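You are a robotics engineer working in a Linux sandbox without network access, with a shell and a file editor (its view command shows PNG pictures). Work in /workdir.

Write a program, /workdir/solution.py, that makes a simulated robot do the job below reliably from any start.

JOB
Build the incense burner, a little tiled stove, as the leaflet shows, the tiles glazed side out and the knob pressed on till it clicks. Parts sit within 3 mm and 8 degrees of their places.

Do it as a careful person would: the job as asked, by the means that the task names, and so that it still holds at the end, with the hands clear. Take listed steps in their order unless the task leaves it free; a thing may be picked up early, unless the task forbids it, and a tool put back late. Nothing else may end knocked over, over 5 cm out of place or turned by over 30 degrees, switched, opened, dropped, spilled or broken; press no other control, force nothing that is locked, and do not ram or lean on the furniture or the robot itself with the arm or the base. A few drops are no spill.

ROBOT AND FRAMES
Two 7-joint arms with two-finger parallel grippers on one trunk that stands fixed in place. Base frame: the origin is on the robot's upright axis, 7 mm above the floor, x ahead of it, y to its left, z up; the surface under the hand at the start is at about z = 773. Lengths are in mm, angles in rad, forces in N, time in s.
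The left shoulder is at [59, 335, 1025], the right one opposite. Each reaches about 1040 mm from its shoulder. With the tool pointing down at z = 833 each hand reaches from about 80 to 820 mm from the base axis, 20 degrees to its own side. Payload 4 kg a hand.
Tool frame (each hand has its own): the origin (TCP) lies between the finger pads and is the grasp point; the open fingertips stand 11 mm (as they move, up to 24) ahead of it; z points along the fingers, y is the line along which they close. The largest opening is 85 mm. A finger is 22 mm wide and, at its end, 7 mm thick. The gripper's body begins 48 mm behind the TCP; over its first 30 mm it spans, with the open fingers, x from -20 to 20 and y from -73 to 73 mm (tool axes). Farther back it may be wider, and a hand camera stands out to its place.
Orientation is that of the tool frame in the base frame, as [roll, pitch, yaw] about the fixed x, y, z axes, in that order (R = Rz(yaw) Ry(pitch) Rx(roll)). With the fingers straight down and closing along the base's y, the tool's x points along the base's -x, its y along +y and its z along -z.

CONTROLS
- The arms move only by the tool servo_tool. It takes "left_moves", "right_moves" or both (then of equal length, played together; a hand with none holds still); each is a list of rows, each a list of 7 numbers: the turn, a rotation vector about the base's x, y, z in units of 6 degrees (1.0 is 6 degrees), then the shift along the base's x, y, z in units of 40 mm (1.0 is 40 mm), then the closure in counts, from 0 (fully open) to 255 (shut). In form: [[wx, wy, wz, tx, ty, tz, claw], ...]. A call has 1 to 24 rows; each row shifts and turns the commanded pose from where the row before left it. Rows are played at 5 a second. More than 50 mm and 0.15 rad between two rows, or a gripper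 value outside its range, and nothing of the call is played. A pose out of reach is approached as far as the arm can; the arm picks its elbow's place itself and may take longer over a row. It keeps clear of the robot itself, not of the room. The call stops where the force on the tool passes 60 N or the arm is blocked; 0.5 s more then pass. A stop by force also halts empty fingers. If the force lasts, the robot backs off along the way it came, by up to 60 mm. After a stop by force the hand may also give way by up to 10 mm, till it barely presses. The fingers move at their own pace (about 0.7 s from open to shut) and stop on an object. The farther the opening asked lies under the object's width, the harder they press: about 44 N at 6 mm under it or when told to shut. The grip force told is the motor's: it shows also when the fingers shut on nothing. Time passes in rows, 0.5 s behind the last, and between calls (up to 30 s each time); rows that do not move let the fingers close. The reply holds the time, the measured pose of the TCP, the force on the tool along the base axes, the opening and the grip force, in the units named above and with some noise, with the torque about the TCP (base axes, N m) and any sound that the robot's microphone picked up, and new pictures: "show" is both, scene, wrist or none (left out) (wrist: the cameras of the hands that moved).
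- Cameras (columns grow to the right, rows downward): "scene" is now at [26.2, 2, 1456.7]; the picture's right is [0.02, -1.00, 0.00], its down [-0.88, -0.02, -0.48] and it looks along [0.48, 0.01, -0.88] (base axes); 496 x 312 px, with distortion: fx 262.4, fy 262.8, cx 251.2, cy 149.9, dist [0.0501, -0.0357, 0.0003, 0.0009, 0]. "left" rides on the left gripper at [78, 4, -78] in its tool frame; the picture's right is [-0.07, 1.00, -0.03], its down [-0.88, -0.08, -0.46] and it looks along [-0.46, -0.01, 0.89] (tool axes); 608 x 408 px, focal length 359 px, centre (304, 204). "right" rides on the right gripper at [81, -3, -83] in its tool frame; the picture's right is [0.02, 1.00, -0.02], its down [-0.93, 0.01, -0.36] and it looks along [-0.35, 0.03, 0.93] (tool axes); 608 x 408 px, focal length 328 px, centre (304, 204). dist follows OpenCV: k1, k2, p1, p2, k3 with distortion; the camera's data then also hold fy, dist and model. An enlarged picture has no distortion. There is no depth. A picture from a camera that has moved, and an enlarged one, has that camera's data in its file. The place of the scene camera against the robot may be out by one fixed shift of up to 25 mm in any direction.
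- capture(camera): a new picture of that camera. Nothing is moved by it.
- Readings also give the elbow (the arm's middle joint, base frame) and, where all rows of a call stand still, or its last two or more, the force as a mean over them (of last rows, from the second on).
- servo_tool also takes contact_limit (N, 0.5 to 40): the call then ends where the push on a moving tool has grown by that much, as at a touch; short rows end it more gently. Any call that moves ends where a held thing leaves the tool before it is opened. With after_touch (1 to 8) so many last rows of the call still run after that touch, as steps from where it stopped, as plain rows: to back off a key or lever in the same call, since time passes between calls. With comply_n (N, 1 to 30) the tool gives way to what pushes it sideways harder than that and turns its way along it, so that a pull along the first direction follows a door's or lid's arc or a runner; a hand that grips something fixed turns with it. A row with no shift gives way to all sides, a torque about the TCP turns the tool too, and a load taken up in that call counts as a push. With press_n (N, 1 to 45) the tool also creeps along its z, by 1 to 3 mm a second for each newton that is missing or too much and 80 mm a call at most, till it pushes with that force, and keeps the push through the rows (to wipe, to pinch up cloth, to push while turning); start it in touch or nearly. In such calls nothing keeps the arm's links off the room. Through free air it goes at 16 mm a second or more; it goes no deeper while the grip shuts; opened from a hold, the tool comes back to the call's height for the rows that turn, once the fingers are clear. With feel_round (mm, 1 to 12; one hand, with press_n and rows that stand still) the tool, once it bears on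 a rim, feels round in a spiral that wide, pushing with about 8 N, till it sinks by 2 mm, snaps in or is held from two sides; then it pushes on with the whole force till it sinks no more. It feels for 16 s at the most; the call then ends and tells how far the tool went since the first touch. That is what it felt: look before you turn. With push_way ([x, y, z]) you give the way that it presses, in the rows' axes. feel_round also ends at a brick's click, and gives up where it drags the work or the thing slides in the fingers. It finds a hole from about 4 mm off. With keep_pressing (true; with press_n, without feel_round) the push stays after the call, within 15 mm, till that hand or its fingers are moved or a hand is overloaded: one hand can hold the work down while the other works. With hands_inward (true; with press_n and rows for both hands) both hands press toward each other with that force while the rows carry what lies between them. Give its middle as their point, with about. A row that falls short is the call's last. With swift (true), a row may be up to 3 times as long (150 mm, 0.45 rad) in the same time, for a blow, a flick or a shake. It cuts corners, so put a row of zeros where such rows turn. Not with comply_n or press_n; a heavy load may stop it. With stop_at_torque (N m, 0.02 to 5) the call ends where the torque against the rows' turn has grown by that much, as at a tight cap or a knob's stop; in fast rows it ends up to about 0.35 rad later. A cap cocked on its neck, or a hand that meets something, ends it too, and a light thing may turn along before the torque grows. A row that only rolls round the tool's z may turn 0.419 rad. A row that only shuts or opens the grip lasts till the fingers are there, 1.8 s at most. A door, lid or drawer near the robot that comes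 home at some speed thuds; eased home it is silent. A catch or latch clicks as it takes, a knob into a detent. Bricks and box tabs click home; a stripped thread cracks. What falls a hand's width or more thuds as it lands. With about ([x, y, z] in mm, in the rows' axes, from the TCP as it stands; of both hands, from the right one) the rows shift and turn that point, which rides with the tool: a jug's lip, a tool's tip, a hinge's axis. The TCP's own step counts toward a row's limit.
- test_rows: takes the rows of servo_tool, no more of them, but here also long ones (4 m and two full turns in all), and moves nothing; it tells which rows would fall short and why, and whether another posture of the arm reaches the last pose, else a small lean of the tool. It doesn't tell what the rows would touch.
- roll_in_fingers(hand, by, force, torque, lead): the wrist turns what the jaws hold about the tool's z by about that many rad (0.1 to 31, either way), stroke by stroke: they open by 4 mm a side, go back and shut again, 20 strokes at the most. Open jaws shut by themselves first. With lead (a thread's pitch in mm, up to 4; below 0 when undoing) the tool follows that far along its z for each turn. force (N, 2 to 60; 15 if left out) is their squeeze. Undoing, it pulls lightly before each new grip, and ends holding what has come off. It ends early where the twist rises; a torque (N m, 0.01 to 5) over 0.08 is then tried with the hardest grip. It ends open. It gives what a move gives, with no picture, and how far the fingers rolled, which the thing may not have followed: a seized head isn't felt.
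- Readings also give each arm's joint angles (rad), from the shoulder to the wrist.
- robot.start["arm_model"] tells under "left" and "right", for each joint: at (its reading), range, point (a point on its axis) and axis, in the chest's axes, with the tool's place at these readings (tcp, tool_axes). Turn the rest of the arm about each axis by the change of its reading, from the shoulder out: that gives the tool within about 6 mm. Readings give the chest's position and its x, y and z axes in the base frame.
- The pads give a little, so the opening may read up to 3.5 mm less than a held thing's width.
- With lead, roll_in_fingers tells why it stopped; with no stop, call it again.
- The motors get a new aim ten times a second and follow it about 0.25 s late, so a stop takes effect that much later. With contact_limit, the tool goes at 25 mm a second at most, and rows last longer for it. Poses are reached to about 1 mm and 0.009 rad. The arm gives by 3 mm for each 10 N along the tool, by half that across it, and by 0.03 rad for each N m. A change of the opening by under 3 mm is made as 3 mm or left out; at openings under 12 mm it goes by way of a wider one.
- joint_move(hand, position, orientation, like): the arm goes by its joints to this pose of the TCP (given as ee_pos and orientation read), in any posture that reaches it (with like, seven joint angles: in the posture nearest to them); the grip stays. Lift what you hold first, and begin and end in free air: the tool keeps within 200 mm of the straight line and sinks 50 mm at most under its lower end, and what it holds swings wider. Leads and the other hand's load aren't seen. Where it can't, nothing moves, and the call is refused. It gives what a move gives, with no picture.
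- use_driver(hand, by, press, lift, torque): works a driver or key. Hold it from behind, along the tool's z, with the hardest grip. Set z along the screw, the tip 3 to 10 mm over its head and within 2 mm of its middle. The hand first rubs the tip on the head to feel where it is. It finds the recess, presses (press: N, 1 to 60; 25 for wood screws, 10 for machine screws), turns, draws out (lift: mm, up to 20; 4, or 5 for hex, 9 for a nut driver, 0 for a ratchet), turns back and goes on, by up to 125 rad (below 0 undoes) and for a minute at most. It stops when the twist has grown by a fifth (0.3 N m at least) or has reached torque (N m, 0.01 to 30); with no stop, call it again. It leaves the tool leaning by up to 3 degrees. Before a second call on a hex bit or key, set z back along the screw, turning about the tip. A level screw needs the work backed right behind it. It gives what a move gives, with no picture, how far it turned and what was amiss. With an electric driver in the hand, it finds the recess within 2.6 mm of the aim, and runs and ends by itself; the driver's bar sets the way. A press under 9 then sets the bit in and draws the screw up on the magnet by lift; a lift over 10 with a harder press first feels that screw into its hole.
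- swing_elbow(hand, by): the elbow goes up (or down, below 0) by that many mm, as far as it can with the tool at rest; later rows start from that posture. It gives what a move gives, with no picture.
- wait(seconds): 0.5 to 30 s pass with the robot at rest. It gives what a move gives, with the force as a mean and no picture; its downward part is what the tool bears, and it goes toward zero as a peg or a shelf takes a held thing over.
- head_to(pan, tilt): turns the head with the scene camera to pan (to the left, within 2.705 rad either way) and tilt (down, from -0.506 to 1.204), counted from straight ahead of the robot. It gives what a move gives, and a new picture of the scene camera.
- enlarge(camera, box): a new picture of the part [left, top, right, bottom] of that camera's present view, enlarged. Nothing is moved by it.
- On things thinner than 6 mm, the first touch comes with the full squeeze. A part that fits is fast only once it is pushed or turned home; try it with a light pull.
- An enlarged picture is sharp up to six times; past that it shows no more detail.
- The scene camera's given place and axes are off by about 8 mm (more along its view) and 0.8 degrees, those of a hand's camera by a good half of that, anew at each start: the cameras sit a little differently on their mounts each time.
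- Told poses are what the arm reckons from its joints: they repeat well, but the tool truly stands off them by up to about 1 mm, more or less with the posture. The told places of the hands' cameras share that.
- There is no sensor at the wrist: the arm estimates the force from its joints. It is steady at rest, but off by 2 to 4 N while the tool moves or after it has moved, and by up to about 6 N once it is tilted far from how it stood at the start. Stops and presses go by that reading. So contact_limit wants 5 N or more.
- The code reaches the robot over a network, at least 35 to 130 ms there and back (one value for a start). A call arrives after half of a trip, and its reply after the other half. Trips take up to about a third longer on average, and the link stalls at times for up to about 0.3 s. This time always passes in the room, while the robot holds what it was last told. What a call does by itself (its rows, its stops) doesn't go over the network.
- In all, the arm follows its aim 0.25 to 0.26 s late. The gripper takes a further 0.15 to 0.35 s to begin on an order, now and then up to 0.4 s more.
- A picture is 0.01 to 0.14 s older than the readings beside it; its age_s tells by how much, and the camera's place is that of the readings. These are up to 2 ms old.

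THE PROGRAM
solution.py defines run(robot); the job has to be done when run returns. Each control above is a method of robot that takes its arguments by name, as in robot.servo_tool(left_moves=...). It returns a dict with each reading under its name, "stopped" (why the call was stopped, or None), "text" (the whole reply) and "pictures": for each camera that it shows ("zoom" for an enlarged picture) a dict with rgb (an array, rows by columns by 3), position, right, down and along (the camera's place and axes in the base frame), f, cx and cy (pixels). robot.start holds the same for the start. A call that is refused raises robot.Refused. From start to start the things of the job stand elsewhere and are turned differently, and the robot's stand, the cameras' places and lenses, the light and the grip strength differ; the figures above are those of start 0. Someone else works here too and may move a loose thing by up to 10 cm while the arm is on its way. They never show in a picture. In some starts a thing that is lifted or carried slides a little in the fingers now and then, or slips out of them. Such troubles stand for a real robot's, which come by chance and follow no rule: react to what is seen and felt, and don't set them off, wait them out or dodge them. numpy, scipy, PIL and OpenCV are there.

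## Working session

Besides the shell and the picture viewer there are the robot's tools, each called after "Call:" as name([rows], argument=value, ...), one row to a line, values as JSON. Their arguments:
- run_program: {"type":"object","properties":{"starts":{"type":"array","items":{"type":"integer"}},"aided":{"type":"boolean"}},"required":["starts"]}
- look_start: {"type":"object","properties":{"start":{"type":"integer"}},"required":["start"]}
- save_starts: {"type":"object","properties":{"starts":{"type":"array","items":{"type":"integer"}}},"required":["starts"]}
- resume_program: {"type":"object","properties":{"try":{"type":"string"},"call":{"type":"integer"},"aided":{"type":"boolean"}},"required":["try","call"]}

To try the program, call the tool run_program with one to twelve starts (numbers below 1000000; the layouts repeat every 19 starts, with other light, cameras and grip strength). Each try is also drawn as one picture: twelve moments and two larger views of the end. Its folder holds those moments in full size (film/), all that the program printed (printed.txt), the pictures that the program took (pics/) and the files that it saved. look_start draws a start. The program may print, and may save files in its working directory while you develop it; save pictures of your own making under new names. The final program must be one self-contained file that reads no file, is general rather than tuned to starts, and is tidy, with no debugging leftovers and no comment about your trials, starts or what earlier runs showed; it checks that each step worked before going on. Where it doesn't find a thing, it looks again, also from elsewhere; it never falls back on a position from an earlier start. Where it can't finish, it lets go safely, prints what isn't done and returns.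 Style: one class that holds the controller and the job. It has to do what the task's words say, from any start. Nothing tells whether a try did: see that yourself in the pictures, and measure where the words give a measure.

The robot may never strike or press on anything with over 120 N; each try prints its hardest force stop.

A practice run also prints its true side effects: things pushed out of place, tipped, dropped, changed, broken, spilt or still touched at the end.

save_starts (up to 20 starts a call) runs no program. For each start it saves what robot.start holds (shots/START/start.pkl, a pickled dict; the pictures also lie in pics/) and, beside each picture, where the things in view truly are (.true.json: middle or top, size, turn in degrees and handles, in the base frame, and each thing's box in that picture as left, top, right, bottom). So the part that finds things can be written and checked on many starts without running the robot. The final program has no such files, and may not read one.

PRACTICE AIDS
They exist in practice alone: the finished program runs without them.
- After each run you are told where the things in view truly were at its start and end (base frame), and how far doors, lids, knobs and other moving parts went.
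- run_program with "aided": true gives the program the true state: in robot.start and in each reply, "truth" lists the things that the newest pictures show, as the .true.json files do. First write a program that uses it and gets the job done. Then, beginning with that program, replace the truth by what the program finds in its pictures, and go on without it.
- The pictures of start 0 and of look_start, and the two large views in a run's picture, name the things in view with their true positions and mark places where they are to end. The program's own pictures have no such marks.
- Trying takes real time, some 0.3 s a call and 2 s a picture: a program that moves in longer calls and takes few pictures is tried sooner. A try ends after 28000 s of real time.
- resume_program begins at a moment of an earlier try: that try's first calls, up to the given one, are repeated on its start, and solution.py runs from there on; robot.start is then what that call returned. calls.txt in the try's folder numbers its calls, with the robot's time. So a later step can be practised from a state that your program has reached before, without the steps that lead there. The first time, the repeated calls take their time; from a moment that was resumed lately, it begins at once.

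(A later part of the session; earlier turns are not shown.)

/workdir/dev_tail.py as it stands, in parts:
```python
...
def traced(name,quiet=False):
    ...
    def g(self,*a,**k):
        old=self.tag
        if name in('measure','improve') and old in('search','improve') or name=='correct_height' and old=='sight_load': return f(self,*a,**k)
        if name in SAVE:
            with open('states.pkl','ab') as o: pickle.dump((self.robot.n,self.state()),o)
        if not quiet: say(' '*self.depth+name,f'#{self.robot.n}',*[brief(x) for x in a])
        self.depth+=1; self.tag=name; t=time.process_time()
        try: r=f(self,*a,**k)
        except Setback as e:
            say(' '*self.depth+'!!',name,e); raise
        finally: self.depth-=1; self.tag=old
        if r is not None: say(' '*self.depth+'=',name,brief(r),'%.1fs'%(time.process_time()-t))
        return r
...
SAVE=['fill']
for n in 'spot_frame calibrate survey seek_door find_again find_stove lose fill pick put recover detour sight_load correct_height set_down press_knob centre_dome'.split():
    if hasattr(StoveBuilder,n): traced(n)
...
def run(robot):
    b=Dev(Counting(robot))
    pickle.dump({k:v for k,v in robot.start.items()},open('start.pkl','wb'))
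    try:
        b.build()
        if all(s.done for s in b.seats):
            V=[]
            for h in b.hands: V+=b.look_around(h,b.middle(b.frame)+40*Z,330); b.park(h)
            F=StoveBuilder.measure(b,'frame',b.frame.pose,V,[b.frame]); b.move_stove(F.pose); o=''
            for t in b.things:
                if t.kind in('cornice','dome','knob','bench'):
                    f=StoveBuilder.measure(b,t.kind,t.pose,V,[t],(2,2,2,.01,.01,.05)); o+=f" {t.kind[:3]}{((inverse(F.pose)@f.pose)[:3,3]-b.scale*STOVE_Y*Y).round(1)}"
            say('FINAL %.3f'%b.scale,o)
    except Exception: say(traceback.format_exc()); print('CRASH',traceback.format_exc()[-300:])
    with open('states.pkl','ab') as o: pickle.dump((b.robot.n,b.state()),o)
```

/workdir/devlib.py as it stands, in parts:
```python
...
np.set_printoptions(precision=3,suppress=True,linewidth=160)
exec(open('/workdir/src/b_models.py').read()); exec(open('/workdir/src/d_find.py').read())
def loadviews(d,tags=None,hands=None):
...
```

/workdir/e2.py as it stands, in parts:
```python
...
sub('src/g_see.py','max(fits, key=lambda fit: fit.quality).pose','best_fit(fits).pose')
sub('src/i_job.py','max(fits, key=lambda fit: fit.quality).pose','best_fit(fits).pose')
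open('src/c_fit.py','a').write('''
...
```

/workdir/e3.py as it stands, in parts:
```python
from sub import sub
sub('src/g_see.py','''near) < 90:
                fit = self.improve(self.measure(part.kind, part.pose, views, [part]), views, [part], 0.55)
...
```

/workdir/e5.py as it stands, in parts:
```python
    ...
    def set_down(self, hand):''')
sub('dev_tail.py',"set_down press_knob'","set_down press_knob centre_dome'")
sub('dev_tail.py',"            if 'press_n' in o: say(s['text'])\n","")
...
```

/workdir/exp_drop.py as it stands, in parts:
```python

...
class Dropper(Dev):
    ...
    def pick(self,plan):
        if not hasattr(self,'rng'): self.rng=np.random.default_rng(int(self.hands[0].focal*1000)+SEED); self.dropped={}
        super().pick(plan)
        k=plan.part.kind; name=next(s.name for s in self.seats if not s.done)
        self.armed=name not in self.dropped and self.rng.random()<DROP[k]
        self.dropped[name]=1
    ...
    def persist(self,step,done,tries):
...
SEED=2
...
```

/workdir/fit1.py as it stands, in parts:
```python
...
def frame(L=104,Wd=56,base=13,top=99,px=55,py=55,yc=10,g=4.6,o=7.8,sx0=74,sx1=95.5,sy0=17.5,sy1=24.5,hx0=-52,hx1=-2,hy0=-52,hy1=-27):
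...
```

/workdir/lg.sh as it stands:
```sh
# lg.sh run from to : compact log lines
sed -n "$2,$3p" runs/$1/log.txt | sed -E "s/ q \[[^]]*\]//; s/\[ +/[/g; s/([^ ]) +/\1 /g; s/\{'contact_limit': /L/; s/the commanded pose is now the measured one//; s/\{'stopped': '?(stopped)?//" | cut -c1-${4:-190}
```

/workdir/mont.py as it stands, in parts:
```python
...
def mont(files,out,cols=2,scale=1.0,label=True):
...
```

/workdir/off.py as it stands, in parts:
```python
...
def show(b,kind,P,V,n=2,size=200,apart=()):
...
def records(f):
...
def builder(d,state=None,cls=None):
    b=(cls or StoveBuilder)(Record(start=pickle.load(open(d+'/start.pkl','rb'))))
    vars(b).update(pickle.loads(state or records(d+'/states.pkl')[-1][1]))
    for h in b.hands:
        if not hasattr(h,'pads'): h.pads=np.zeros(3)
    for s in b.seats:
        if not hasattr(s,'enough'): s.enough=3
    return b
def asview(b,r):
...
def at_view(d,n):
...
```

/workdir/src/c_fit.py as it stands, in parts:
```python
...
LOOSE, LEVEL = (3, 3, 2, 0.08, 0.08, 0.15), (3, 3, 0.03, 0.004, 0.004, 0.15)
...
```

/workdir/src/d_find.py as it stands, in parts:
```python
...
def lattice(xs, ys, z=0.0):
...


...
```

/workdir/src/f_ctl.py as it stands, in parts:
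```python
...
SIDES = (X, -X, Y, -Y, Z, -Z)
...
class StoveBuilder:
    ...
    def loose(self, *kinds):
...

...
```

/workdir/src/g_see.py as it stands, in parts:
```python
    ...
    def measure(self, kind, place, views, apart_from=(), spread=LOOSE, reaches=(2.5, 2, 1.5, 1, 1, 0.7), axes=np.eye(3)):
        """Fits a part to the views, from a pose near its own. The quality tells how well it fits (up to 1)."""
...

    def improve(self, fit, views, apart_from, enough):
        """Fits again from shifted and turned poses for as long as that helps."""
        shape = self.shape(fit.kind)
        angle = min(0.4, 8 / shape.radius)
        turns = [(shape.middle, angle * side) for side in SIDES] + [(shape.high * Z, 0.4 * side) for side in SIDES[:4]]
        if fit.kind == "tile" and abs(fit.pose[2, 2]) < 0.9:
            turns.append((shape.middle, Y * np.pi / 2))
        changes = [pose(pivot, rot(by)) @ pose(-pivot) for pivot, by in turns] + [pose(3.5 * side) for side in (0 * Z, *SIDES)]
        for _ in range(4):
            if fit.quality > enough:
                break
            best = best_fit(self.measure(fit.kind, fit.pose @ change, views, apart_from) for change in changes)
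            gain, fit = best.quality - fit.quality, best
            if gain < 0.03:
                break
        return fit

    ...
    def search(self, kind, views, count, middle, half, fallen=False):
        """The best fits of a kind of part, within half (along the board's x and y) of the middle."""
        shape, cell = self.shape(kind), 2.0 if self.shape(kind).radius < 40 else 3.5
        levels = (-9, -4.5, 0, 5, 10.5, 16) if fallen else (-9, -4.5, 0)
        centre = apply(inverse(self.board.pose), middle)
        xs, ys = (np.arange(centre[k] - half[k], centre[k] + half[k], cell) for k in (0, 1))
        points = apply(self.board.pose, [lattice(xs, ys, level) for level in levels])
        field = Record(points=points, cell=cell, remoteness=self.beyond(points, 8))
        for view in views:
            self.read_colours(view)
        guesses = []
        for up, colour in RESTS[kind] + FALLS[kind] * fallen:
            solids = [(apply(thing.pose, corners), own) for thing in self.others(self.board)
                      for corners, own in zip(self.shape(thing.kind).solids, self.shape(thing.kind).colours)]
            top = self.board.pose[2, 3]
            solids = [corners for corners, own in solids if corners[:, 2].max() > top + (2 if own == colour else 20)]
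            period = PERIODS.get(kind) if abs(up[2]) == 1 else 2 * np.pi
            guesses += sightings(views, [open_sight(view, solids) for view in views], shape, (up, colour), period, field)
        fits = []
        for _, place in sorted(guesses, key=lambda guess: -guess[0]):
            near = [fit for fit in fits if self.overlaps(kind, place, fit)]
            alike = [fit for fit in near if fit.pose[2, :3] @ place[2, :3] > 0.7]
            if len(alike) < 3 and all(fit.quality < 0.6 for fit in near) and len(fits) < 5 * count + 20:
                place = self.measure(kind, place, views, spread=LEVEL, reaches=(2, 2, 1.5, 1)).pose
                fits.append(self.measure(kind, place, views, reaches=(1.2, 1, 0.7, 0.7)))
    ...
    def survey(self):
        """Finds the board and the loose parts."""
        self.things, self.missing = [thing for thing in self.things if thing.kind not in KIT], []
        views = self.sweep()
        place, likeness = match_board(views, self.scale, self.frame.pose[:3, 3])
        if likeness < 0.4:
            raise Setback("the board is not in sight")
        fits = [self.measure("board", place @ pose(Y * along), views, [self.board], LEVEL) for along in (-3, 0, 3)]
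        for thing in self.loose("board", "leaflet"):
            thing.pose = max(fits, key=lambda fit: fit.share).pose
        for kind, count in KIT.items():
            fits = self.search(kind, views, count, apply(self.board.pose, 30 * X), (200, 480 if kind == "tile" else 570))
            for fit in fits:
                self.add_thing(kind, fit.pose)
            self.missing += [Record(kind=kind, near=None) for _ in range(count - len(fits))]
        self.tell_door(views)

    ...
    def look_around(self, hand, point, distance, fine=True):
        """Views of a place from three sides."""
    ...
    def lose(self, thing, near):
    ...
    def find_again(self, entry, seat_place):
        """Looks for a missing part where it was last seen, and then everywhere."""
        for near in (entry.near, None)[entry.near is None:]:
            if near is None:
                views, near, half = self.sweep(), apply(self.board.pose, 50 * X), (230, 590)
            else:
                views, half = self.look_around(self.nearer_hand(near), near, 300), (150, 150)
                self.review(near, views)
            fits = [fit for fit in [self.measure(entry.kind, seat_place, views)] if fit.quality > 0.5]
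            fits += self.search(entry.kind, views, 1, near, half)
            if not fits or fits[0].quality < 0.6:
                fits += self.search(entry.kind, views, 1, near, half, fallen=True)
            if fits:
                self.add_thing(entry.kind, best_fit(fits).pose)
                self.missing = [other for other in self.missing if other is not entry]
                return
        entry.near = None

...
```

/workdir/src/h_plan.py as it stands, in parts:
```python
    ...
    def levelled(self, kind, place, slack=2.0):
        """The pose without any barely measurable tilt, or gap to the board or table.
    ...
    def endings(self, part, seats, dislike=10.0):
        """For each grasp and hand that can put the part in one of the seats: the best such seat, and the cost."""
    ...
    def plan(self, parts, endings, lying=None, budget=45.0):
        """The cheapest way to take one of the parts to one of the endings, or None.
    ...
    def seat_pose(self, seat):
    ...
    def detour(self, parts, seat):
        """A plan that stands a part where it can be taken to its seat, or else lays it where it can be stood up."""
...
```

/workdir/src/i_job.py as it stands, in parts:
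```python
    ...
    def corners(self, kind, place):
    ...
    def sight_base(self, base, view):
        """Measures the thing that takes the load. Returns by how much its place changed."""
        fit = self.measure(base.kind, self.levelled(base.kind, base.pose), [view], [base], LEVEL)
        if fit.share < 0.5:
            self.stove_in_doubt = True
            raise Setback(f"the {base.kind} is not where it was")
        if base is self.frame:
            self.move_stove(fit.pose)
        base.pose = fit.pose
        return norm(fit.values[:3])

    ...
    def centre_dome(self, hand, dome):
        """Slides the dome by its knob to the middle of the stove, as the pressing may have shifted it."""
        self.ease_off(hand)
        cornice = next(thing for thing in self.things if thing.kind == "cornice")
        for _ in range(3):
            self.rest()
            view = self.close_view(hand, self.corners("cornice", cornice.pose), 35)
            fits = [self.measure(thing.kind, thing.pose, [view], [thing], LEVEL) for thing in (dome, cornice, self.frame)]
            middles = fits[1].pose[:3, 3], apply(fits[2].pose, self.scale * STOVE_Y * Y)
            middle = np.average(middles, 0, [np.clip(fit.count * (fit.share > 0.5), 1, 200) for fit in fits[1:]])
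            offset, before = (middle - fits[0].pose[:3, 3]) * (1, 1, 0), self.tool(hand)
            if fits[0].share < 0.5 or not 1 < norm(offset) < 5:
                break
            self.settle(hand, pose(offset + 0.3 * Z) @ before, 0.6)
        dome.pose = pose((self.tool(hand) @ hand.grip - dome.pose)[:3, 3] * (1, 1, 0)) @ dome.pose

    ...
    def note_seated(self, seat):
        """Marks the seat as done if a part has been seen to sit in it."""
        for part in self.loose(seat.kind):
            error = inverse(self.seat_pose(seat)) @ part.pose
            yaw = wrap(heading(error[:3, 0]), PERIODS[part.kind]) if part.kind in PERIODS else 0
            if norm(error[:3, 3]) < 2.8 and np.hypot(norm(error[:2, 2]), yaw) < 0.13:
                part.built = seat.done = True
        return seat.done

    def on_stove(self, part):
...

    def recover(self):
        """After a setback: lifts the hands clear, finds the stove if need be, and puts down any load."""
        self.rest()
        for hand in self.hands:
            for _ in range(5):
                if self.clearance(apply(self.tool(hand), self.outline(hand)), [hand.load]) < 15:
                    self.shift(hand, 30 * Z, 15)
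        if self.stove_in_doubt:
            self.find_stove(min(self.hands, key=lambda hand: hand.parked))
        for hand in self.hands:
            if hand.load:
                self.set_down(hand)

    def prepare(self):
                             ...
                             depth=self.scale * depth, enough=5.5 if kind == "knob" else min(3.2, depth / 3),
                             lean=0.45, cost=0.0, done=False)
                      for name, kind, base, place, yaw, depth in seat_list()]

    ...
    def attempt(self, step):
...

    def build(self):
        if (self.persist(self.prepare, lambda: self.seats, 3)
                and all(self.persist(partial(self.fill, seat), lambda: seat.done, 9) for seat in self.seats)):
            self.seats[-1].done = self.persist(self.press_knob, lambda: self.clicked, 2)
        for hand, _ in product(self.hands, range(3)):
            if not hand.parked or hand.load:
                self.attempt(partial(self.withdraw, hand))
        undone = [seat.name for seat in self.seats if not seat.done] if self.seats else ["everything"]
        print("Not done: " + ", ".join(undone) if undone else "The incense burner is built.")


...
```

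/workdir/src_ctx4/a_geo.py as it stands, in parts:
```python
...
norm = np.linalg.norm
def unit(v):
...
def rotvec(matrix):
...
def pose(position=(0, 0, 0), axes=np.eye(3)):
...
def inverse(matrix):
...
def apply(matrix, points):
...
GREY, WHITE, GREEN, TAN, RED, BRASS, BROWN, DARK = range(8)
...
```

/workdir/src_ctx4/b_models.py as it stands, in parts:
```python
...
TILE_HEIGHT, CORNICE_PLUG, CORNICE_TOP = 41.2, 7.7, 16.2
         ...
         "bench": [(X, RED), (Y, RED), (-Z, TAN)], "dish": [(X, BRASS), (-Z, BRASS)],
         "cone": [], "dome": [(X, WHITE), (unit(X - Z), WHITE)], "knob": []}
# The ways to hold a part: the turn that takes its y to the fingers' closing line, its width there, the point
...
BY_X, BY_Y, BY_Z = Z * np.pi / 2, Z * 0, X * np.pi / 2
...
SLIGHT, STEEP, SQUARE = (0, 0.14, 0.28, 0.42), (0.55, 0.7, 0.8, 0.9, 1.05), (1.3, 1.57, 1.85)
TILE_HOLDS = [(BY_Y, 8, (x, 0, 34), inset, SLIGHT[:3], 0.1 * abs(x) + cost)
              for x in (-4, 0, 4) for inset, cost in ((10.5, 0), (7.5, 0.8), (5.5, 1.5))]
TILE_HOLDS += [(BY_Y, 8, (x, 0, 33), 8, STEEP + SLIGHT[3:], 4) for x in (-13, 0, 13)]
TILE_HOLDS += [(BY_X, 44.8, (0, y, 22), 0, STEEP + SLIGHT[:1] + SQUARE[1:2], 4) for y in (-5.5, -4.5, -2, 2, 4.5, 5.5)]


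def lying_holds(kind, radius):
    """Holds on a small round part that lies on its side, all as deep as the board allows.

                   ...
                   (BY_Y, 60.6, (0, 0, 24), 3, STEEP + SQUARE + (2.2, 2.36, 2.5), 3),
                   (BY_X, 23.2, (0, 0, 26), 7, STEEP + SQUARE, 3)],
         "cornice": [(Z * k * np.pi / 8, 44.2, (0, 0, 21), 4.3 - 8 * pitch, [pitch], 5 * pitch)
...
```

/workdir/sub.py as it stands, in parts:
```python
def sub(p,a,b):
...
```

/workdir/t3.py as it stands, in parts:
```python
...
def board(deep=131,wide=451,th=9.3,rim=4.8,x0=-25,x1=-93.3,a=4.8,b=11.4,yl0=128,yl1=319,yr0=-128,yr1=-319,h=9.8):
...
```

```bash
cd /workdir && f(){ grep -n "DROP\|!! fill\|= search\|find_stove\| lose" runs/$1/log.txt | sed -E "s/\[ +/[/g; s/([^ ]) +/\1 /g; s/ v\[[^]]*\]//g" | cut -c1-150 | sed -n $2p; }; f 018_start44 8,13; echo; f 018_start43 8,34; echo;  f 018_start40 8,26; for s in 44 43 40; do grep -A4 "^ find_again\| find_stove" runs/018_start$s/log.txt | grep view | awk '{printf $2" "}'; echo; done
```

```text
114:DROP bench [355.9 -156.2 954.7] 12 22
116: lose #130 <bench [281.78 -319.27 779.2 ] z[-0. 0. 1.] y-21.1> [382.7 -98.2 954. ]
119: !! fill the bench slipped from the left hand
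139: = search [] 0.8s
140: = search [<fit bench q0.79 s0.83 c0.92 n902 [390.04 -103.18 792.2 ] z[0.96 -0.26 0.02] y166.6>] 11.7s
142: lose #150 <bench [390.04 -103.18 792.2 ] z[0.96 -0.26 0.02] y166.6> [406.37 -107.64 792.53]

133:DROP door [495.4 -50.4 950.1] 14 26
135: lose #142 <door [449.92 -169.14 782.99] z[-0. 0. 1.] y86.8> [507.8 -16.5 950. ]
138: !! fill the door slipped from the right hand
184: = search [<fit door q0.62 s0.74 c0.68 n721 [498.43 -31.52 783. ] z[-0. 0. 1.] y-7.0>] 0.4s
358: !! fill the frame is not where it was
360: find_stove #346 <left>
362: view 60 find_stove
364: view 61 find_stove
366: view 62 find_stove
404: !! fill the frame is not where it was
406: find_stove #375 <left>
408: view 67 find_stove
410: view 68 find_stove
412: view 69 find_stove
536:DROP tile [580. -3.2 950.7] 14 15
538: lose #463 <tile [514.91 247.93 783.02] z[0. -0. 1.] y85.4> [580.1 -2.9 948.2]
541: !! fill the tile slipped from the left hand
555: = search [] 0.2s
656:DROP cornice [549.4 221.8 942.1] 8 14
658: lose #549 <cornice [588.65 404.91 783.08] z[0. 0. 1.] y132.8> [524.4 99.8 942.2]
661: !! fill the cornice slipped from the left hand
672: = search [<fit cornice q0.77 s0.80 c0.96 n891 [496.5 211.89 792.43] z[-0.08 -0.03 1. ] y55.3>] 2.3s
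772:DROP dome [428.3 -317.5 953.2] 5 27
774: lose #629 <dome [418.01 -343.04 783.1 ] z[0. -0. 1.] y-76.2> [447.9 -266.2 955.8]
777: !! fill the dome slipped from the right hand
788: = search [<fit dome q0.81 s0.88 c0.88 n506 [437.36 -281.31 783.74] z[0. -0. 1.] y-2.1>] 1.8s

74:DROP bench [496.2 -174. 952.5] 11 34
76: lose #107 <bench [494.84 -288.68 778.48] z[-0. -0. 1.] y69.1> [496.8 -127.2 953.1]
79: !! fill the bench slipped from the right hand
94: = search [] 0.0s
95: = search [<fit bench q0.75 s0.77 c0.97 n933 [538.91 -189.15 812.73] z[0.02 -0.01 -1. ] y-43.6>] 9.2s
110: lose #136 <bench [334.69 424.69 778.48] z[0. 0. 1.] y-141.2> [334.69 424.69 795.23]
112: !! fill the fingers did not get the bench
125: = search [<fit bench q0.74 s0.77 c0.96 n620 [431.08 429.73 776.7 ] z[0.02 0. 1. ] y37.3>] 2.0s
631:DROP tile [379.6 104.8 949.3] 6 11
633: lose #490 <tile [314.16 166.89 778.52] z[0. 0. 1.] y95.2> [459.1 31.4 949.7]
636: !! fill the tile slipped from the left hand
647: = search [] 0.3s
648: = search [<fit tile q0.64 s0.77 c0.73 n292 [443.24 80.25 793.66] z[0. 0. 1.] y91.1>] 13.3s
841:DROP cone [459.4 27.1 954.8] 7 8
843: lose #630 <cone [316.87 17.26 778.49] z[-0. -0. 1.] y1.5> [478.6 28.2 958.7]
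846: !! fill the cone slipped from the right hand
858: = search [] 2.2s
859: = search [] 3.4s
882: = search [] 12.3s
26 29 30 32 33 35 36 38 39 41 42 
39 60 61 62 67 68 69 82 95 96 108 109 
22 23 26 27 80 81 102 115 125 135 145 
```

```bash
cd /workdir && python vw.py 018_start44 26 018_start43 59 66 96 018_start40 102 103; sh lg.sh 018_start43 350 358; sed -n 141p runs/018_start44/log.txt
```

```text
   . l #340 8 [412.83 -171.88 833.42] err [-0.43 -0.22 -0.72] F [2.0, 0.7, 0.3] gap 20.5 0.1 t 485.4 L8} 
   . l #341 1 [412.83 -171.88 833.42] err [-0.43 -0.22 -0.72] F [2.0, 0.7, 0.8] gap 7.8 31.7 t 486.5 
   . l #342 5 [412.83 -171.88 893.42] err [-0.93 -0.62 0.28] F [0.9, -0.7, -2.8] gap 7.8 31.8 t 488.1 
 put #342 <left> <lower left tile tile>
   . l #343 19 [560.98 99.58 949.88] err [0.32 0.12 -0.58] F [-0.6, -0.7, 0.9] gap 7.8 31.9 t 492.5 
   view 59 put
  = measure <fit frame q0.33 s0.49 c0.38 n946 v[0.64 -0.72 -0. -0. -0. -0.01] [563.8 44.78 783. ] z[-0. 0. 1.] y-79.7> 0.1s
  !! put the frame is not where it was
 !! fill the frame is not where it was
 detour #150 [<bench [ 390.04 -103.18  792.2 ] z[ 0.96 -0.26  0.02] y166.6>] <right bench bench>
```

View /workdir/tmp/a.png

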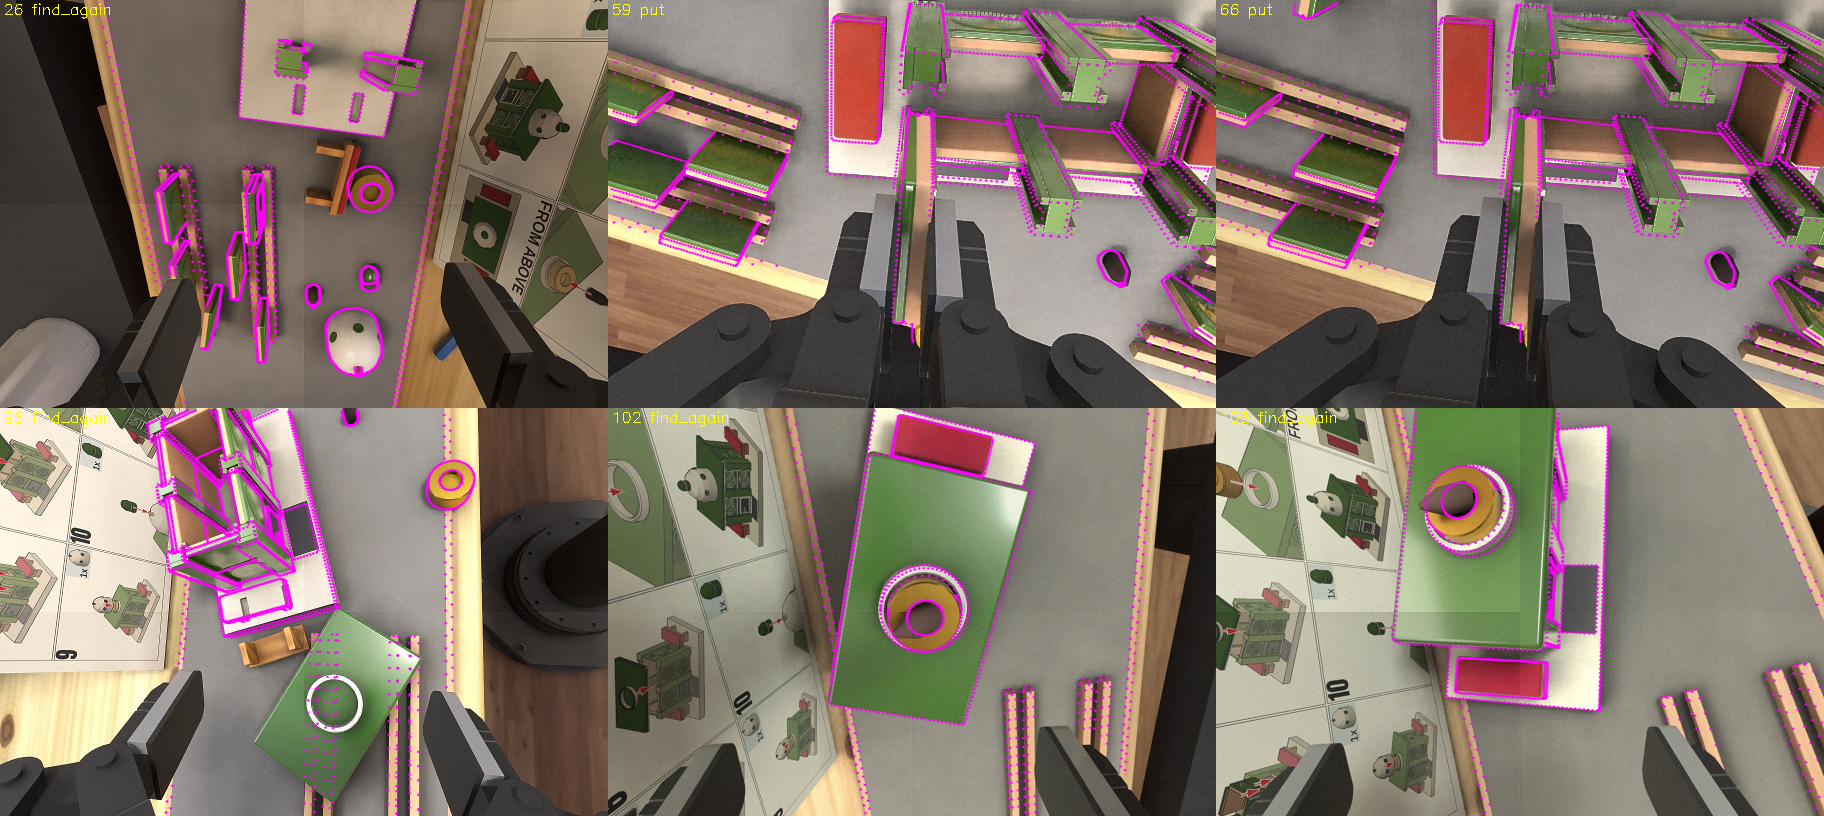

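```bash
cd /workdir && cat > t43.py <<'E'
import glob,re,numpy as np
for d in sorted(glob.glob('runs/01[4578]_start*/log.txt')):
    L=open(d).read().split('\n'); S={}
    for a,b in zip(L,L[1:]):
        if 'view' in a and a.endswith(' put'):
            m=re.search(r'fit (\w+) q(\S+) s(\S+) c(\S+) n(\d+)',b)
            if m: S.setdefault(m[1],[]).append(float(m[3]))
    print(d[5:16],' '.join(f'{k} {min(v):.2f}/{np.median(v):.2f}' for k,v in S.items()))
E
python t43.py; cat src/c_fit.py | sed -n 1,125p
```

```text
015_start20 frame 0.79/0.86 bench 0.81/0.89 door 0.78/0.78 tile 0.91/0.95 cornice 0.79/0.87 dish 0.94/0.96 cone 0.92/0.92 dome 0.86/0.89 knob 0.88/0.94
015_start21 frame 0.73/0.82 bench 0.91/0.93 door 0.94/0.94 tile 0.90/0.98 cornice 0.72/0.81 dish 0.97/0.99 cone 1.00/1.00 dome 0.92/0.93 knob 0.90/0.90
015_start24 frame 0.75/0.83 bench 0.88/0.91 door 0.93/0.93 tile 0.79/0.96 cornice 0.85/0.89 dish 0.95/0.97 cone 1.00/1.00 dome 0.93/0.94 knob 0.83/0.87
015_start25 frame 0.78/0.83 bench 0.41/0.89 door 0.97/0.97 tile 0.62/0.94 cornice 0.81/0.86 dish 0.96/0.96 cone 0.99/0.99 dome 0.92/0.92 knob 0.97/0.97
015_start26 frame 0.70/0.85 bench 0.86/0.88 door 0.92/0.92 tile 0.88/0.97 cornice 0.86/0.88 dish 0.95/0.95 cone 1.00/1.00 dome 0.87/0.92 knob 0.95/0.96
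015_start27 frame 0.82/0.88 bench 0.88/0.91 door 0.92/0.92 tile 0.75/0.96 cornice 0.75/0.85 dish 0.97/0.98 cone 0.97/0.97 dome 0.86/0.89 knob 0.87/0.90
017_start38 frame 0.74/0.83 bench 0.94/0.95 door 0.87/0.87 tile 0.79/0.94 cornice 0.73/0.93 dish 0.86/0.93 cone 0.95/0.95 dome 0.86/0.90 knob 0.81/0.83
017_start41 frame 0.76/0.86 bench 0.82/0.82 door 0.67/0.67 tile 0.81/0.96 cornice 0.88/0.92 dish 0.93/0.97 cone 0.97/0.99 dome 0.89/0.91 knob 0.82/0.84
017_start42 frame 0.92/0.92 bench 0.92/0.92
017_start64 frame 0.78/0.87 bench 0.93/0.95 door 0.93/0.93 tile 0.85/0.96 cornice 0.61/0.95 dish 0.97/0.98 cone 1.00/1.00 dome 0.89/0.92 knob 0.88/0.92
017_start65 frame 0.78/0.82 bench 0.40/0.87 door 0.70/0.70 tile 0.92/0.96 cornice 0.80/0.81 dish 0.97/0.98 cone 0.95/0.95 dome 0.72/0.83 knob 0.88/0.94
018_start39 frame 0.74/0.83 bench 0.90/0.90 door 0.88/0.88 tile 0.84/0.97 cornice 0.76/0.77 dish 0.96/0.98 cone 0.97/0.97 dome 0.90/0.91 knob 0.93/0.97
018_start40 frame 0.76/0.85 bench 0.89/0.93 door 0.88/0.88 tile 0.78/0.94 cornice 0.82/0.91 dish 0.97/0.97 dome 0.89/0.94 knob 0.75/0.84
018_start43 frame 0.49/0.84 bench 0.93/0.94 door 0.96/0.96 tile 0.91/0.94 cornice 0.61/0.83 dish 0.96/0.97 cone 0.97/0.97 dome 0.91/0.93 knob 0.83/0.83
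018_start44 frame 0.82/0.85 bench 0.95/0.95 door 0.96/0.96 tile 0.88/0.97 cornice 0.80/0.88 dish 0.98/0.98 cone 0.96/0.96 dome 0.88/0.90 knob 0.90/0.94
018_start57 frame 0.76/0.85 bench 0.88/0.90 door 0.77/0.77 tile 0.89/0.95 cornice 0.72/0.79 dish 0.97/0.97 dome 0.87/0.88 knob 0.87/0.94
018_start61 frame 0.76/0.85 bench 0.86/0.90 door 0.78/0.99 tile 0.81/0.98 cornice 0.92/0.92 cone 0.97/0.98 dish 0.91/0.91

# ---------------------------------------------------------------- fitting models to pictures

# How freely a fit may shift (mm) and turn (rad) a part: at will, or only across a level top.
LOOSE, LEVEL = (3, 3, 2, 0.08, 0.08, 0.15), (3, 3, 0.03, 0.004, 0.004, 0.15)
# The same for a part that has been measured before, and, in the tool's axes, for one between the pads.
RESTING, HELD = (2, 2, 0.2, 0.004, 0.004, 0.08), (1.0, 0.5, 0.2, 0.01, 0.004, 0.01)


def pixels(view, points):
    """Picture coordinates of points that are given in the camera's frame."""
    return points[..., :2] / np.maximum(points[..., 2:], 1.0) * view.focal + view.centre


def sample(image, where, border=cv2.BORDER_REPLICATE):
    """The image's values at any array of picture coordinates."""
    flat = where.reshape(-1, 2).astype(np.float32)
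    padded = np.zeros((len(flat) // 1024 + 1, 1024, 2), np.float32)
    padded.reshape(-1, 2)[:len(flat)] = flat
    values = cv2.remap(image, padded, None, cv2.INTER_LINEAR, borderMode=border)
    return values.reshape((-1,) + image.shape[2:])[:len(flat)].reshape(where.shape[:-1] + image.shape[2:])


def in_picture(view, where, margin=3):
    height, width = view.rgb.shape[:2]
    return ((where > margin) & (where < (width - 1 - margin, height - 1 - margin))).all(-1)


def unobstructed(view, shape, to_camera, points, screens):
    """Which of a shape's points show; screens are other (shape, pose in the camera's frame, margin)."""
    seen = apply(to_camera, points)
    free = in_picture(view, pixels(view, seen)) & (seen[:, 2] > 20)
    free[free] = ~hidden_by(shape, inverse(to_camera)[:3, 3], points[free])
    for screen, place, margin in screens:
        back = inverse(place)
        free[free] = ~hidden_by(screen, back[:3, 3], apply(back, seen[free]), margin)
    return free


def visible_edges(view, shape, to_camera, screens, flatness=0.6):
    """Indices of the edge points that show as creases or outline."""
    to_eye = inverse(to_camera)[:3, 3] - shape.edge
    one, two = (to_eye * shape.one).sum(1) > 0, (to_eye * shape.two).sum(1) > 0
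    index = np.flatnonzero((one ^ two) | (one & two & (shape.flatness < flatness)))
    return index[unobstructed(view, shape, to_camera, shape.edge[index], screens)]


def edge_pixels(view, shape, to_camera, index):
    """Where the edge points fall in the picture, and the directions across the edges there."""
    where = pixels(view, apply(to_camera, shape.edge[index]))
    along = unit(pixels(view, apply(to_camera, shape.edge[index] + 0.1 * shape.along[index])) - where)
    return where, along[:, ::-1] * (1, -1)


def edge_strength(view, where, across):
    """How clearly the picture shows an edge across the given direction, from 0 to 1."""
    slope = norm(sample(view.tone, where + across) - sample(view.tone, where - across), axis=-1)
    sideways = across[..., ::-1] * (1, -1)
    other = norm(sample(view.tone, where + sideways) - sample(view.tone, where - sideways), axis=-1)
    return np.maximum(slope - other, 0) / (slope + 0.12)


def nearest_edges(view, where, across, reach):
    """Offsets to the likeliest picture edges within reach pixels, and their weights."""
    steps = np.arange(-np.ceil(reach) - 2, np.ceil(reach) + 3)
    line = where[:, None] + steps[:, None] * across[:, None]
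    sideways = 1.5 * across[:, None, ::-1] * (1, -1)
    profile = sum(sample(view.tone, line + k * sideways) for k in (-1, 0, 1)) / 3
    slope = norm(profile[:, 2:] - profile[:, :-2], axis=2)
    before, here, after = slope[:, :-2], slope[:, 1:-1], slope[:, 2:]
    clarity = here ** 2 / (here ** 2 + 0.05 ** 2) * ((here >= before) & (here > after) & (here > 0.015))
    best = np.arange(len(where)), (clarity * here ** 0.25 * np.exp(-(steps[2:-2] / reach) ** 2)).argmax(1)
    bend = np.minimum(before[best] - 2 * here[best] + after[best], -1e-6)
    offset = steps[2:-2][best[1]] + np.clip((before[best] - after[best]) / (2 * bend), -0.5, 0.5)
    return offset, clarity[best]


def fit_edges(sights, spread, reaches, start=None):
    """Finds the parameters that lay the models' edges on the pictures' edges.

    A sight is (view, shape, function from the parameters to the shape's pose in the camera's
    frame, screens). Spread is each parameter's prior deviation from zero, and reaches are the
    search widths in mm, round by round. Returns the parameters, their deviations and the share
    of each sight's edges that was found.
    """
    spread = np.asarray(spread, float)
    values = np.zeros(len(spread)) if start is None else np.array(start, float)
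    found = np.zeros((len(sights), 2))
    indices = [None] * len(sights)
    for number, reach in enumerate(reaches):
        slopes, offsets, weights, widths = [np.zeros((0, len(spread)))], [[]], [[]], [[]]
        for k, (view, shape, place, screens) in enumerate(sights):
            to_camera = place(values)
            if number % 2 == 0:
                indices[k] = visible_edges(view, shape, to_camera, screens)
            index = indices[k]
            found[k] = 0, len(index)
            if len(index) < 4:
                continue
            where, across = edge_pixels(view, shape, to_camera, index)
            per_mm = view.focal / np.median(apply(to_camera, shape.edge[index])[:, 2])
            width = np.clip(reach * per_mm, 1.6, 60)
            offset, weight = nearest_edges(view, where, across, width)
            found[k, 0] = (np.minimum(2 * weight, 1) * (abs(offset) < max(1.0, 0.45 * per_mm))).sum()
            moved = [pixels(view, apply(place(values + step), shape.edge[index])) for step in np.diag(spread * 1e-3)]
            slopes.append(((np.array(moved) - where) * across).sum(2).T * 1e3)
            offsets.append(offset)
            weights.append(0.1 * weight / (1 + (0.25 * per_mm) ** 2))
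            widths.append(np.full(len(index), width))
        slope, offset, weight, width = (np.concatenate(a) for a in (slopes, offsets, weights, widths))
        step = np.zeros(len(spread))
        for _ in range(4):
            trust = weight / (1 + ((offset - slope @ step) / (0.5 * width)) ** 2) ** 2
            normal = slope.T * trust @ slope + np.eye(len(spread))
            step = np.linalg.solve(normal, slope.T @ (trust * offset) - values / spread)
        values = values + step * spread
    return Record(values=values, deviation=np.sqrt(np.diag(inverse(normal))) * spread,
                  shares=found[:, 0] / np.maximum(found[:, 1], 1), count=found[:, 1].sum(),
                  share=found[:, 0].sum() / max(found[:, 1].sum(), 1))



def best_fit(fits):
    return max(fits, key=lambda fit: fit.quality)
```

```bash
cd /workdir && grep -A1 "view .* put" runs/018_start43/log.txt | grep "fit frame" | sed -E "s/\[ +/[/g; s/([^ ]) +/\1 /g; s/= measure <fit frame//; s/z\[[^]]*\]//" | head -22; cat > t44.py <<'E'
from off import *
np.set_printoptions(precision=3,suppress=True,linewidth=200)
b,v=at_view('runs/018_start43',59)
for sp in (LEVEL,LOOSE):
  for re in ((2.5, 2, 1.5, 1, 1, 0.7),(4,3,2.5, 2, 1.5, 1, 1, 0.7)):
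    f=b.measure('frame',b.frame.pose,[v],[b.frame],sp,re); print(f.share,f.values)
print(b.scale, b.frame.pose[2,3],b.board.pose[2,3],[ (inverse(h.told_mount)@h.mount)[:3,3] for h in b.hands],[ rotvec(inverse(h.told_mount)@h.mount) for h in b.hands])
E
python t44.py
```

```text
   q0.58 s0.89 c0.36 n545 v[0.08 -0.16 -0. -0. 0. 0. ] [562.08 46.56 783. ]  y-79.5> 0.0s
   q0.56 s0.87 c0.35 n402 v[-0.11 -1.06 -0. 0. -0. -0. ] [562.04 45.66 783. ]  y-79.6> 0.0s
   q0.63 s0.82 c0.54 n774 v[0.63 -0.52 0. 0. 0. 0. ] [562.64 45.2 783. ]  y-79.5> 0.0s
   q0.51 s0.77 c0.37 n946 v[0.24 0.94 -0. 0. 0. 0. ] [562.83 46.09 783. ]  y-79.3> 0.1s
   q0.61 s0.89 c0.41 n1072 v[1.29 -1.79 0. 0. 0. -0.01] [564.05 44.31 783. ]  y-79.6> 0.1s
   q0.59 s0.84 c0.43 n640 v[-1.41 1.93 -0. -0. 0. 0. ] [562.74 46.18 783. ]  y-79.4> 0.0s
   q0.57 s0.81 c0.44 n678 v[0.4 0.15 -0. -0. 0. -0. ] [563.15 46.35 783. ]  y-79.4> 0.0s
   q0.56 s0.82 c0.41 n692 v[-0.07 -0.82 0. 0. 0. 0. ] [563.09 45.6 783. ]  y-79.3> 0.0s
   q0.33 s0.49 c0.38 n946 v[0.64 -0.72 -0. -0. -0. -0.01] [563.8 44.78 783. ]  y-79.7> 0.1s
   q0.33 s0.50 c0.37 n956 v[0.75 -1.38 -0. -0. -0. -0.01] [563.98 44.68 783. ]  y-79.8> 0.1s
   q0.35 s0.51 c0.39 n985 v[0.64 -1.18 -0. -0. -0. -0.01] [563.78 44.84 783. ]  y-79.9> 0.1s
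   q0.59 s0.86 c0.40 n782 v[-0.3 2.11 -0. -0. 0. 0.01] [563.45 46.96 783. ]  y-79.3> 0.1s
   q0.52 s0.84 c0.31 n911 v[-0.37 -0.22 -0. 0. 0. 0. ] [563. 46.77 783. ]  y-79.2> 0.1s
   q0.41 s0.87 c0.16 n539 v[0.42 0.1 -0. -0. 0. -0. ] [563.46 46.84 783. ]  y-79.3> 0.0s
   q0.47 s0.85 c0.24 n568 v[-0.18 -1.31 0. 0. -0. 0. ] [563.34 45.59 783. ]  y-79.2> 0.0s
   q0.56 s0.85 c0.37 n717 v[0.2 1.53 0. 0. -0. -0. ] [563.58 47.08 783. ]  y-79.3> 0.1s
   q0.33 s0.53 c0.32 n546 v[-0.7 0.31 0. 0. -0. 0.01] [562.87 47.41 783. ]  y-78.6> 0.1s
0.48486014211418016 [ 0.66  -0.693 -0.001 -0.001 -0.001 -0.006]
0.8701416797291889 [ 1.826 -0.777  0.001 -0.001  0.003  0.001]
0.5081540535029184 [ 0.425 -0.802 -1.81   0.001  0.002 -0.001]
0.8888451782487955 [ 1.848 -0.751  0.221 -0.002  0.006  0.001]
0.95871112465118 783.0000972056288 782.9994069904108 [array([ 3.122, -0.957, -8.188]), array([-2.875,  3.851, -3.068])] [array([-0.004,  0.009, -0.008]), array([-0.001,  0.005, -0.002])]
```

```bash
cd /workdir && cat > t45.py <<'E'
from off import *
import re
np.set_printoptions(precision=2,suppress=True,linewidth=200)
for d in sorted(glob.glob('runs/01[58]_start*')):
    L=open(d+'/log.txt').read().split('\n'); want={}
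    for a,c,e in zip(L,L[1:],L[2:]):
        if 'view' in a and a.endswith(' put') and 'sight_load' in e:
            m=re.search(r'fit (\w+) q',c)
            if m: want[int(a.split()[1])]=m[1]
    o=''; t=time.time()
    for r in records(d+'/views.pkl'):
        if r['n'] in want:
            b=builder(d,r['state']); v=asview(b,r); base=[t for t in b.things if t.kind==want[r['n']]][0]
            P=b.levelled(base.kind,base.pose)
            F=[b.measure(base.kind,pose(2*s)@P,[v],[base],LEVEL) for s in (0*Z,*SIDES[:4])]
            g=max(F,key=lambda f:f.share); dd=norm((g.pose-F[0].pose)[:3,3])
            if dd>0.25: o+=' | %d %s %.2f>%.2f %.1fmm'%(r['n'],base.kind,F[0].share,g.share,dd)
    print(d[5:],len(want),o,flush=True)
E
python t45.py
```

```text
015_start20 19 
015_start21 24 
015_start24 19 
015_start25 30 
015_start26 23 
015_start27 25 
018_start39 18 
018_start40 30 
018_start43 19  | 73 frame 0.51>0.87 0.9mm | 99 frame 0.54>0.80 2.5mm | 102 cornice 0.61>0.89 2.2mm
018_start44 21 
018_start57 20 
018_start61 16 
```

```bash
cd /workdir && cat > e4.py <<'E'
from sub import sub
sub('src/i_job.py','''        fit = self.measure(base.kind, self.levelled(base.kind, base.pose), [view], [base], LEVEL)
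        if fit.share < 0.5:''','''        before = self.levelled(base.kind, base.pose)
        fit = self.measure_level(base, before, [view])
        if fit.share < 0.5:''')
sub('src/i_job.py','return norm(fit.values[:3])','return norm((fit.pose - before)[:3, 3])')
sub('src/i_job.py','self.measure(thing.kind, thing.pose, [view], [thing], LEVEL) for thing in (dome','self.measure_level(thing, thing.pose, [view]) for thing in (dome')
sub('src/g_see.py','''    def improve(self, fit''','''    def measure_level(self, thing, place, views, step=2.0):
        """Fits a thing that stands level, from this pose and from one step to each side of it."""
        fits = (self.measure(thing.kind, pose(step * side) @ place, views, [thing], LEVEL) for side in (0 * Z, *SIDES[:4]))
        return max(fits, key=lambda fit: fit.share)

    def improve(self, fit''')
sub('src/g_see.py','''        fits = [self.measure("board", place @ pose(Y * along), views, [self.board], LEVEL) for along in (-3, 0, 3)]
        for thing in self.loose("board", "leaflet"):
            thing.pose = max(fits, key=lambda fit: fit.share).pose
''','''        place = self.measure_level(self.board, place, views, 3).pose
        for thing in self.loose("board", "leaflet"):
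            thing.pose = place
''')
# search at any level
sub('src/g_see.py','''within half (along the board's x and y) of the middle."""''','''within half (along the board's x and y) of the middle, on that level."""''')
sub('src/g_see.py','lattice(xs, ys, level) for level','lattice(xs, ys, centre[2] + level) for level')
sub('src/g_see.py','''            top = self.board.pose[2, 3]
            solids = [corners for corners, own in solids if corners[:, 2].max() > top + (2 if own == colour else 20)]
''','''            solids = [corners for corners, own in solids if corners[:, 2].max() > middle[2] + (2 if own == colour else 20)]
''')
sub('src/g_see.py','''            if not fits or fits[0].quality < 0.6:
                fits += self.search(entry.kind, views, 1, near, half, fallen=True)
''','''            tops = [(apply(thing.pose, self.scale * CORNICE_TOP * Z), (80, 80))
                    for thing in self.things if thing.kind == "cornice" and thing.built]
            for region in [(near, half)] + tops:
                if all(fit.quality < 0.6 for fit in fits):
                    fits += self.search(entry.kind, views, 1, *region, fallen=True)
''')
sub('src/b_models.py','''"cone": [], "dome"''','''"cone": [(unit(X + Z), BROWN)], "dome"''')
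sub('src/b_models.py','''for y in (-5.5, -4.5, -2, 2, 4.5, 5.5)]
''','''for y in (-5.5, -4.5, -2, 2, 4.5, 5.5)]
TILE_HOLDS += [(closing, width, (0, y, 20.6) + aside * along, 0, pitches, 8 + 0.2 * abs(aside))
               for closing, width, along, pitches in ((BY_X, 44.8, Z, SQUARE[1:2]), (BY_Z, TILE_HEIGHT, X, (0, np.pi)))
               for y in (-2, 2) for aside in (-14, -7, 0, 7, 14)]
''')
sub('src/b_models.py','''(BY_X, 23.2, (0, 0, 26), 7, STEEP + SQUARE, 3)],''','''(BY_X, 23.2, (0, 0, 26), 7, STEEP + SQUARE, 3), (BY_Y, 5.75, (0, 21.5, 8), 5, (1.57, np.pi), 8)],''')
# seats remember their part; final inspection
sub('src/i_job.py','''                part.built = seat.done = True
        return seat.done
''','''                part.built, seat.part = True, part
        return seat.part
''')
sub('src/i_job.py','"""Marks the seat as done if a part has been seen to sit in it."""','"""The part that has been seen to sit in this seat, if any; it then counts as built in."""')
sub('src/i_job.py','cost=0.0, done=False)','cost=0.0, part=None)')
sub('src/i_job.py','''    def recover(self):''','''    def inspect(self):
        """Looks the stove over for a bench that has been knocked out of its slots."""
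        middle = self.middle(self.frame)
        views = self.look_around(min(self.hands, key=lambda hand: hand.parked), middle, 350)
        for seat in self.seats:
            if seat.kind == "bench":
                fit = self.measure_level(seat.part, self.seat_pose(seat), views)
                if fit.quality < 0.4 and fit.count > 80:
                    self.lose(seat.part, self.middle(seat.part))
                    seat.part = None

    def recover(self):''')
sub('src/i_job.py','''    def build(self):
        if (self.persist(self.prepare, lambda: self.seats, 3)
                and all(self.persist(partial(self.fill, seat), lambda: seat.done, 9) for seat in self.seats)):
            self.seats[-1].done = self.persist(self.press_knob, lambda: self.clicked, 2)
''','''    def fill_seats(self):
        """Follows the leaflet, step by step, as far as that works."""
        return all(seat.part or self.persist(partial(self.fill, seat), lambda: seat.part, 9) for seat in self.seats)

    def build(self):
        pressed = False
        if self.persist(self.prepare, lambda: self.seats, 3) and self.fill_seats():
            pressed = self.persist(self.press_knob, lambda: self.clicked, 2)
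            self.attempt(self.inspect)
            self.fill_seats()
''')
sub('src/i_job.py','''        undone = [seat.name for seat in self.seats if not seat.done] if self.seats else ["everything"]
''','''        undone = [seat.name for seat in self.seats if not seat.part] if self.seats else ["all parts"]
        undone += [] if pressed else ["pressing the knob home"]
''')
s=open('src/c_fit.py').read().replace('\n\n\n\ndef best_fit','\n\n\ndef best_fit'); open('src/c_fit.py','w').write(s+'\n')
sub('dev_tail.py','if all(s.done for s in b.seats)','if all(s.part for s in b.seats)')
sub('dev_tail.py','press_knob centre_dome','press_knob centre_dome inspect measure_level')
sub('dev_tail.py',"old in('search','improve')","old in('search','improve','measure_level')")
sub('dev_tail.py',"if not quiet: say","if not quiet and name!='measure_level': say")
sub('exp_drop.py','if not s.done)','if not s.part)')
sub('off.py',"        if not hasattr(s,'enough'): s.enough=3","        if not hasattr(s,'part'): s.part=None")
E
python e4.py && cat > t46.py <<'E'
from off import *
np.set_printoptions(precision=2,suppress=True,linewidth=200)
ims=[]
for a in sys.argv[1:]:
    run,n,kind=a.split(':'); n=int(n); d='runs/'+run
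    R=[r for r in records(d+'/views.pkl') if n<=r['n']<n+3]
    b=builder(d,R[0]['state']); V=[asview(b,r) for r in R]
    e=[e for e in b.missing if e.kind==kind and e.near is not None][0]
    b.look_around=lambda *a: V; b.sweep=lambda: V
    seat=[s for s in b.seats if s.kind==kind and not getattr(s,'done',s.part)][0]
    t=time.time(); k=list(b.things); b.find_again(e,b.seat_pose(seat)); p=b.things[-1]
    if any(p is x for x in k): print(a,'not found'); continue
    print(a,'q%.2f'%b.measure(kind,p.pose,V,[p]).quality,p.pose[:3,3],p.pose[2,:3],'%.1fs'%(time.time()-t))
    ims+=show(b,kind,p.pose,V,3,200,[p]); t=time.time()
    try:
        pl=b.plan([p],b.endings(p,[seat]),budget=25) or b.detour([p],seat)
        print('   ',pl.hand.name,pl.seat.name,'cost %.1f w%.1f'%(pl.cost,pl.grasp.width),pl.grasp.local[:3,3],pl.grasp.local[:3,2],'%.1fs'%(time.time()-t))
    except Setback as x: print('   ',x,'%.1fs'%(time.time()-t))
mont(ims,'tmp/a.png',6)
E
python t46.py 018_start44:26:bench 018_start40:102:cone 017_start38:78:tile 017_start64:56:tile 017_start64:90:tile 017_start42:25:bench
```

```text
018_start44:26:bench q0.78 [ 390.06 -103.18  792.32] [ 1.   -0.    0.02] 15.7s
    left free spot cost 18.7 w5.9 [19.87 21.98  8.2 ] [-1.  0. -0.] 4.3s
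018_start40:102:cone q0.84 [474.51  27.2  905.  ] [-0.88 -0.    0.48] 9.3s
    left cone cost 18.4 w13.6 [-14.43   0.    31.1 ] [ 0.41  0.   -0.91] 3.4s
017_start38:78:tile q0.72 [ 464.05 -142.32  798.55] [ 0.02  0.94 -0.34] 14.1s
    left free spot cost 19.7 w45.0 [ 0.   24.85 33.18] [-0.   -0.87 -0.5 ] 12.7s
017_start64:56:tile q0.86 [440.42 362.37 802.53] [ 0.    0.91 -0.42] 17.7s
    left free spot cost 23.5 w43.5 [ 0.   20.57  6.43] [-0. -1. -0.] 24.2s
017_start64:90:tile q0.56 [533.03 185.19 813.12] [-0.07  0.98 -0.21] 16.0s
    no hand can take the tile as it lies 22.5s
017_start42:25:bench q0.78 [ 539.33 -193.82  824.88] [-0.01  0.   -1.  ] 11.5s
    right free spot cost 23.6 w59.0 [ 9.92  0.   10.11] [-0.6  0.   0.8] 2.6s
```

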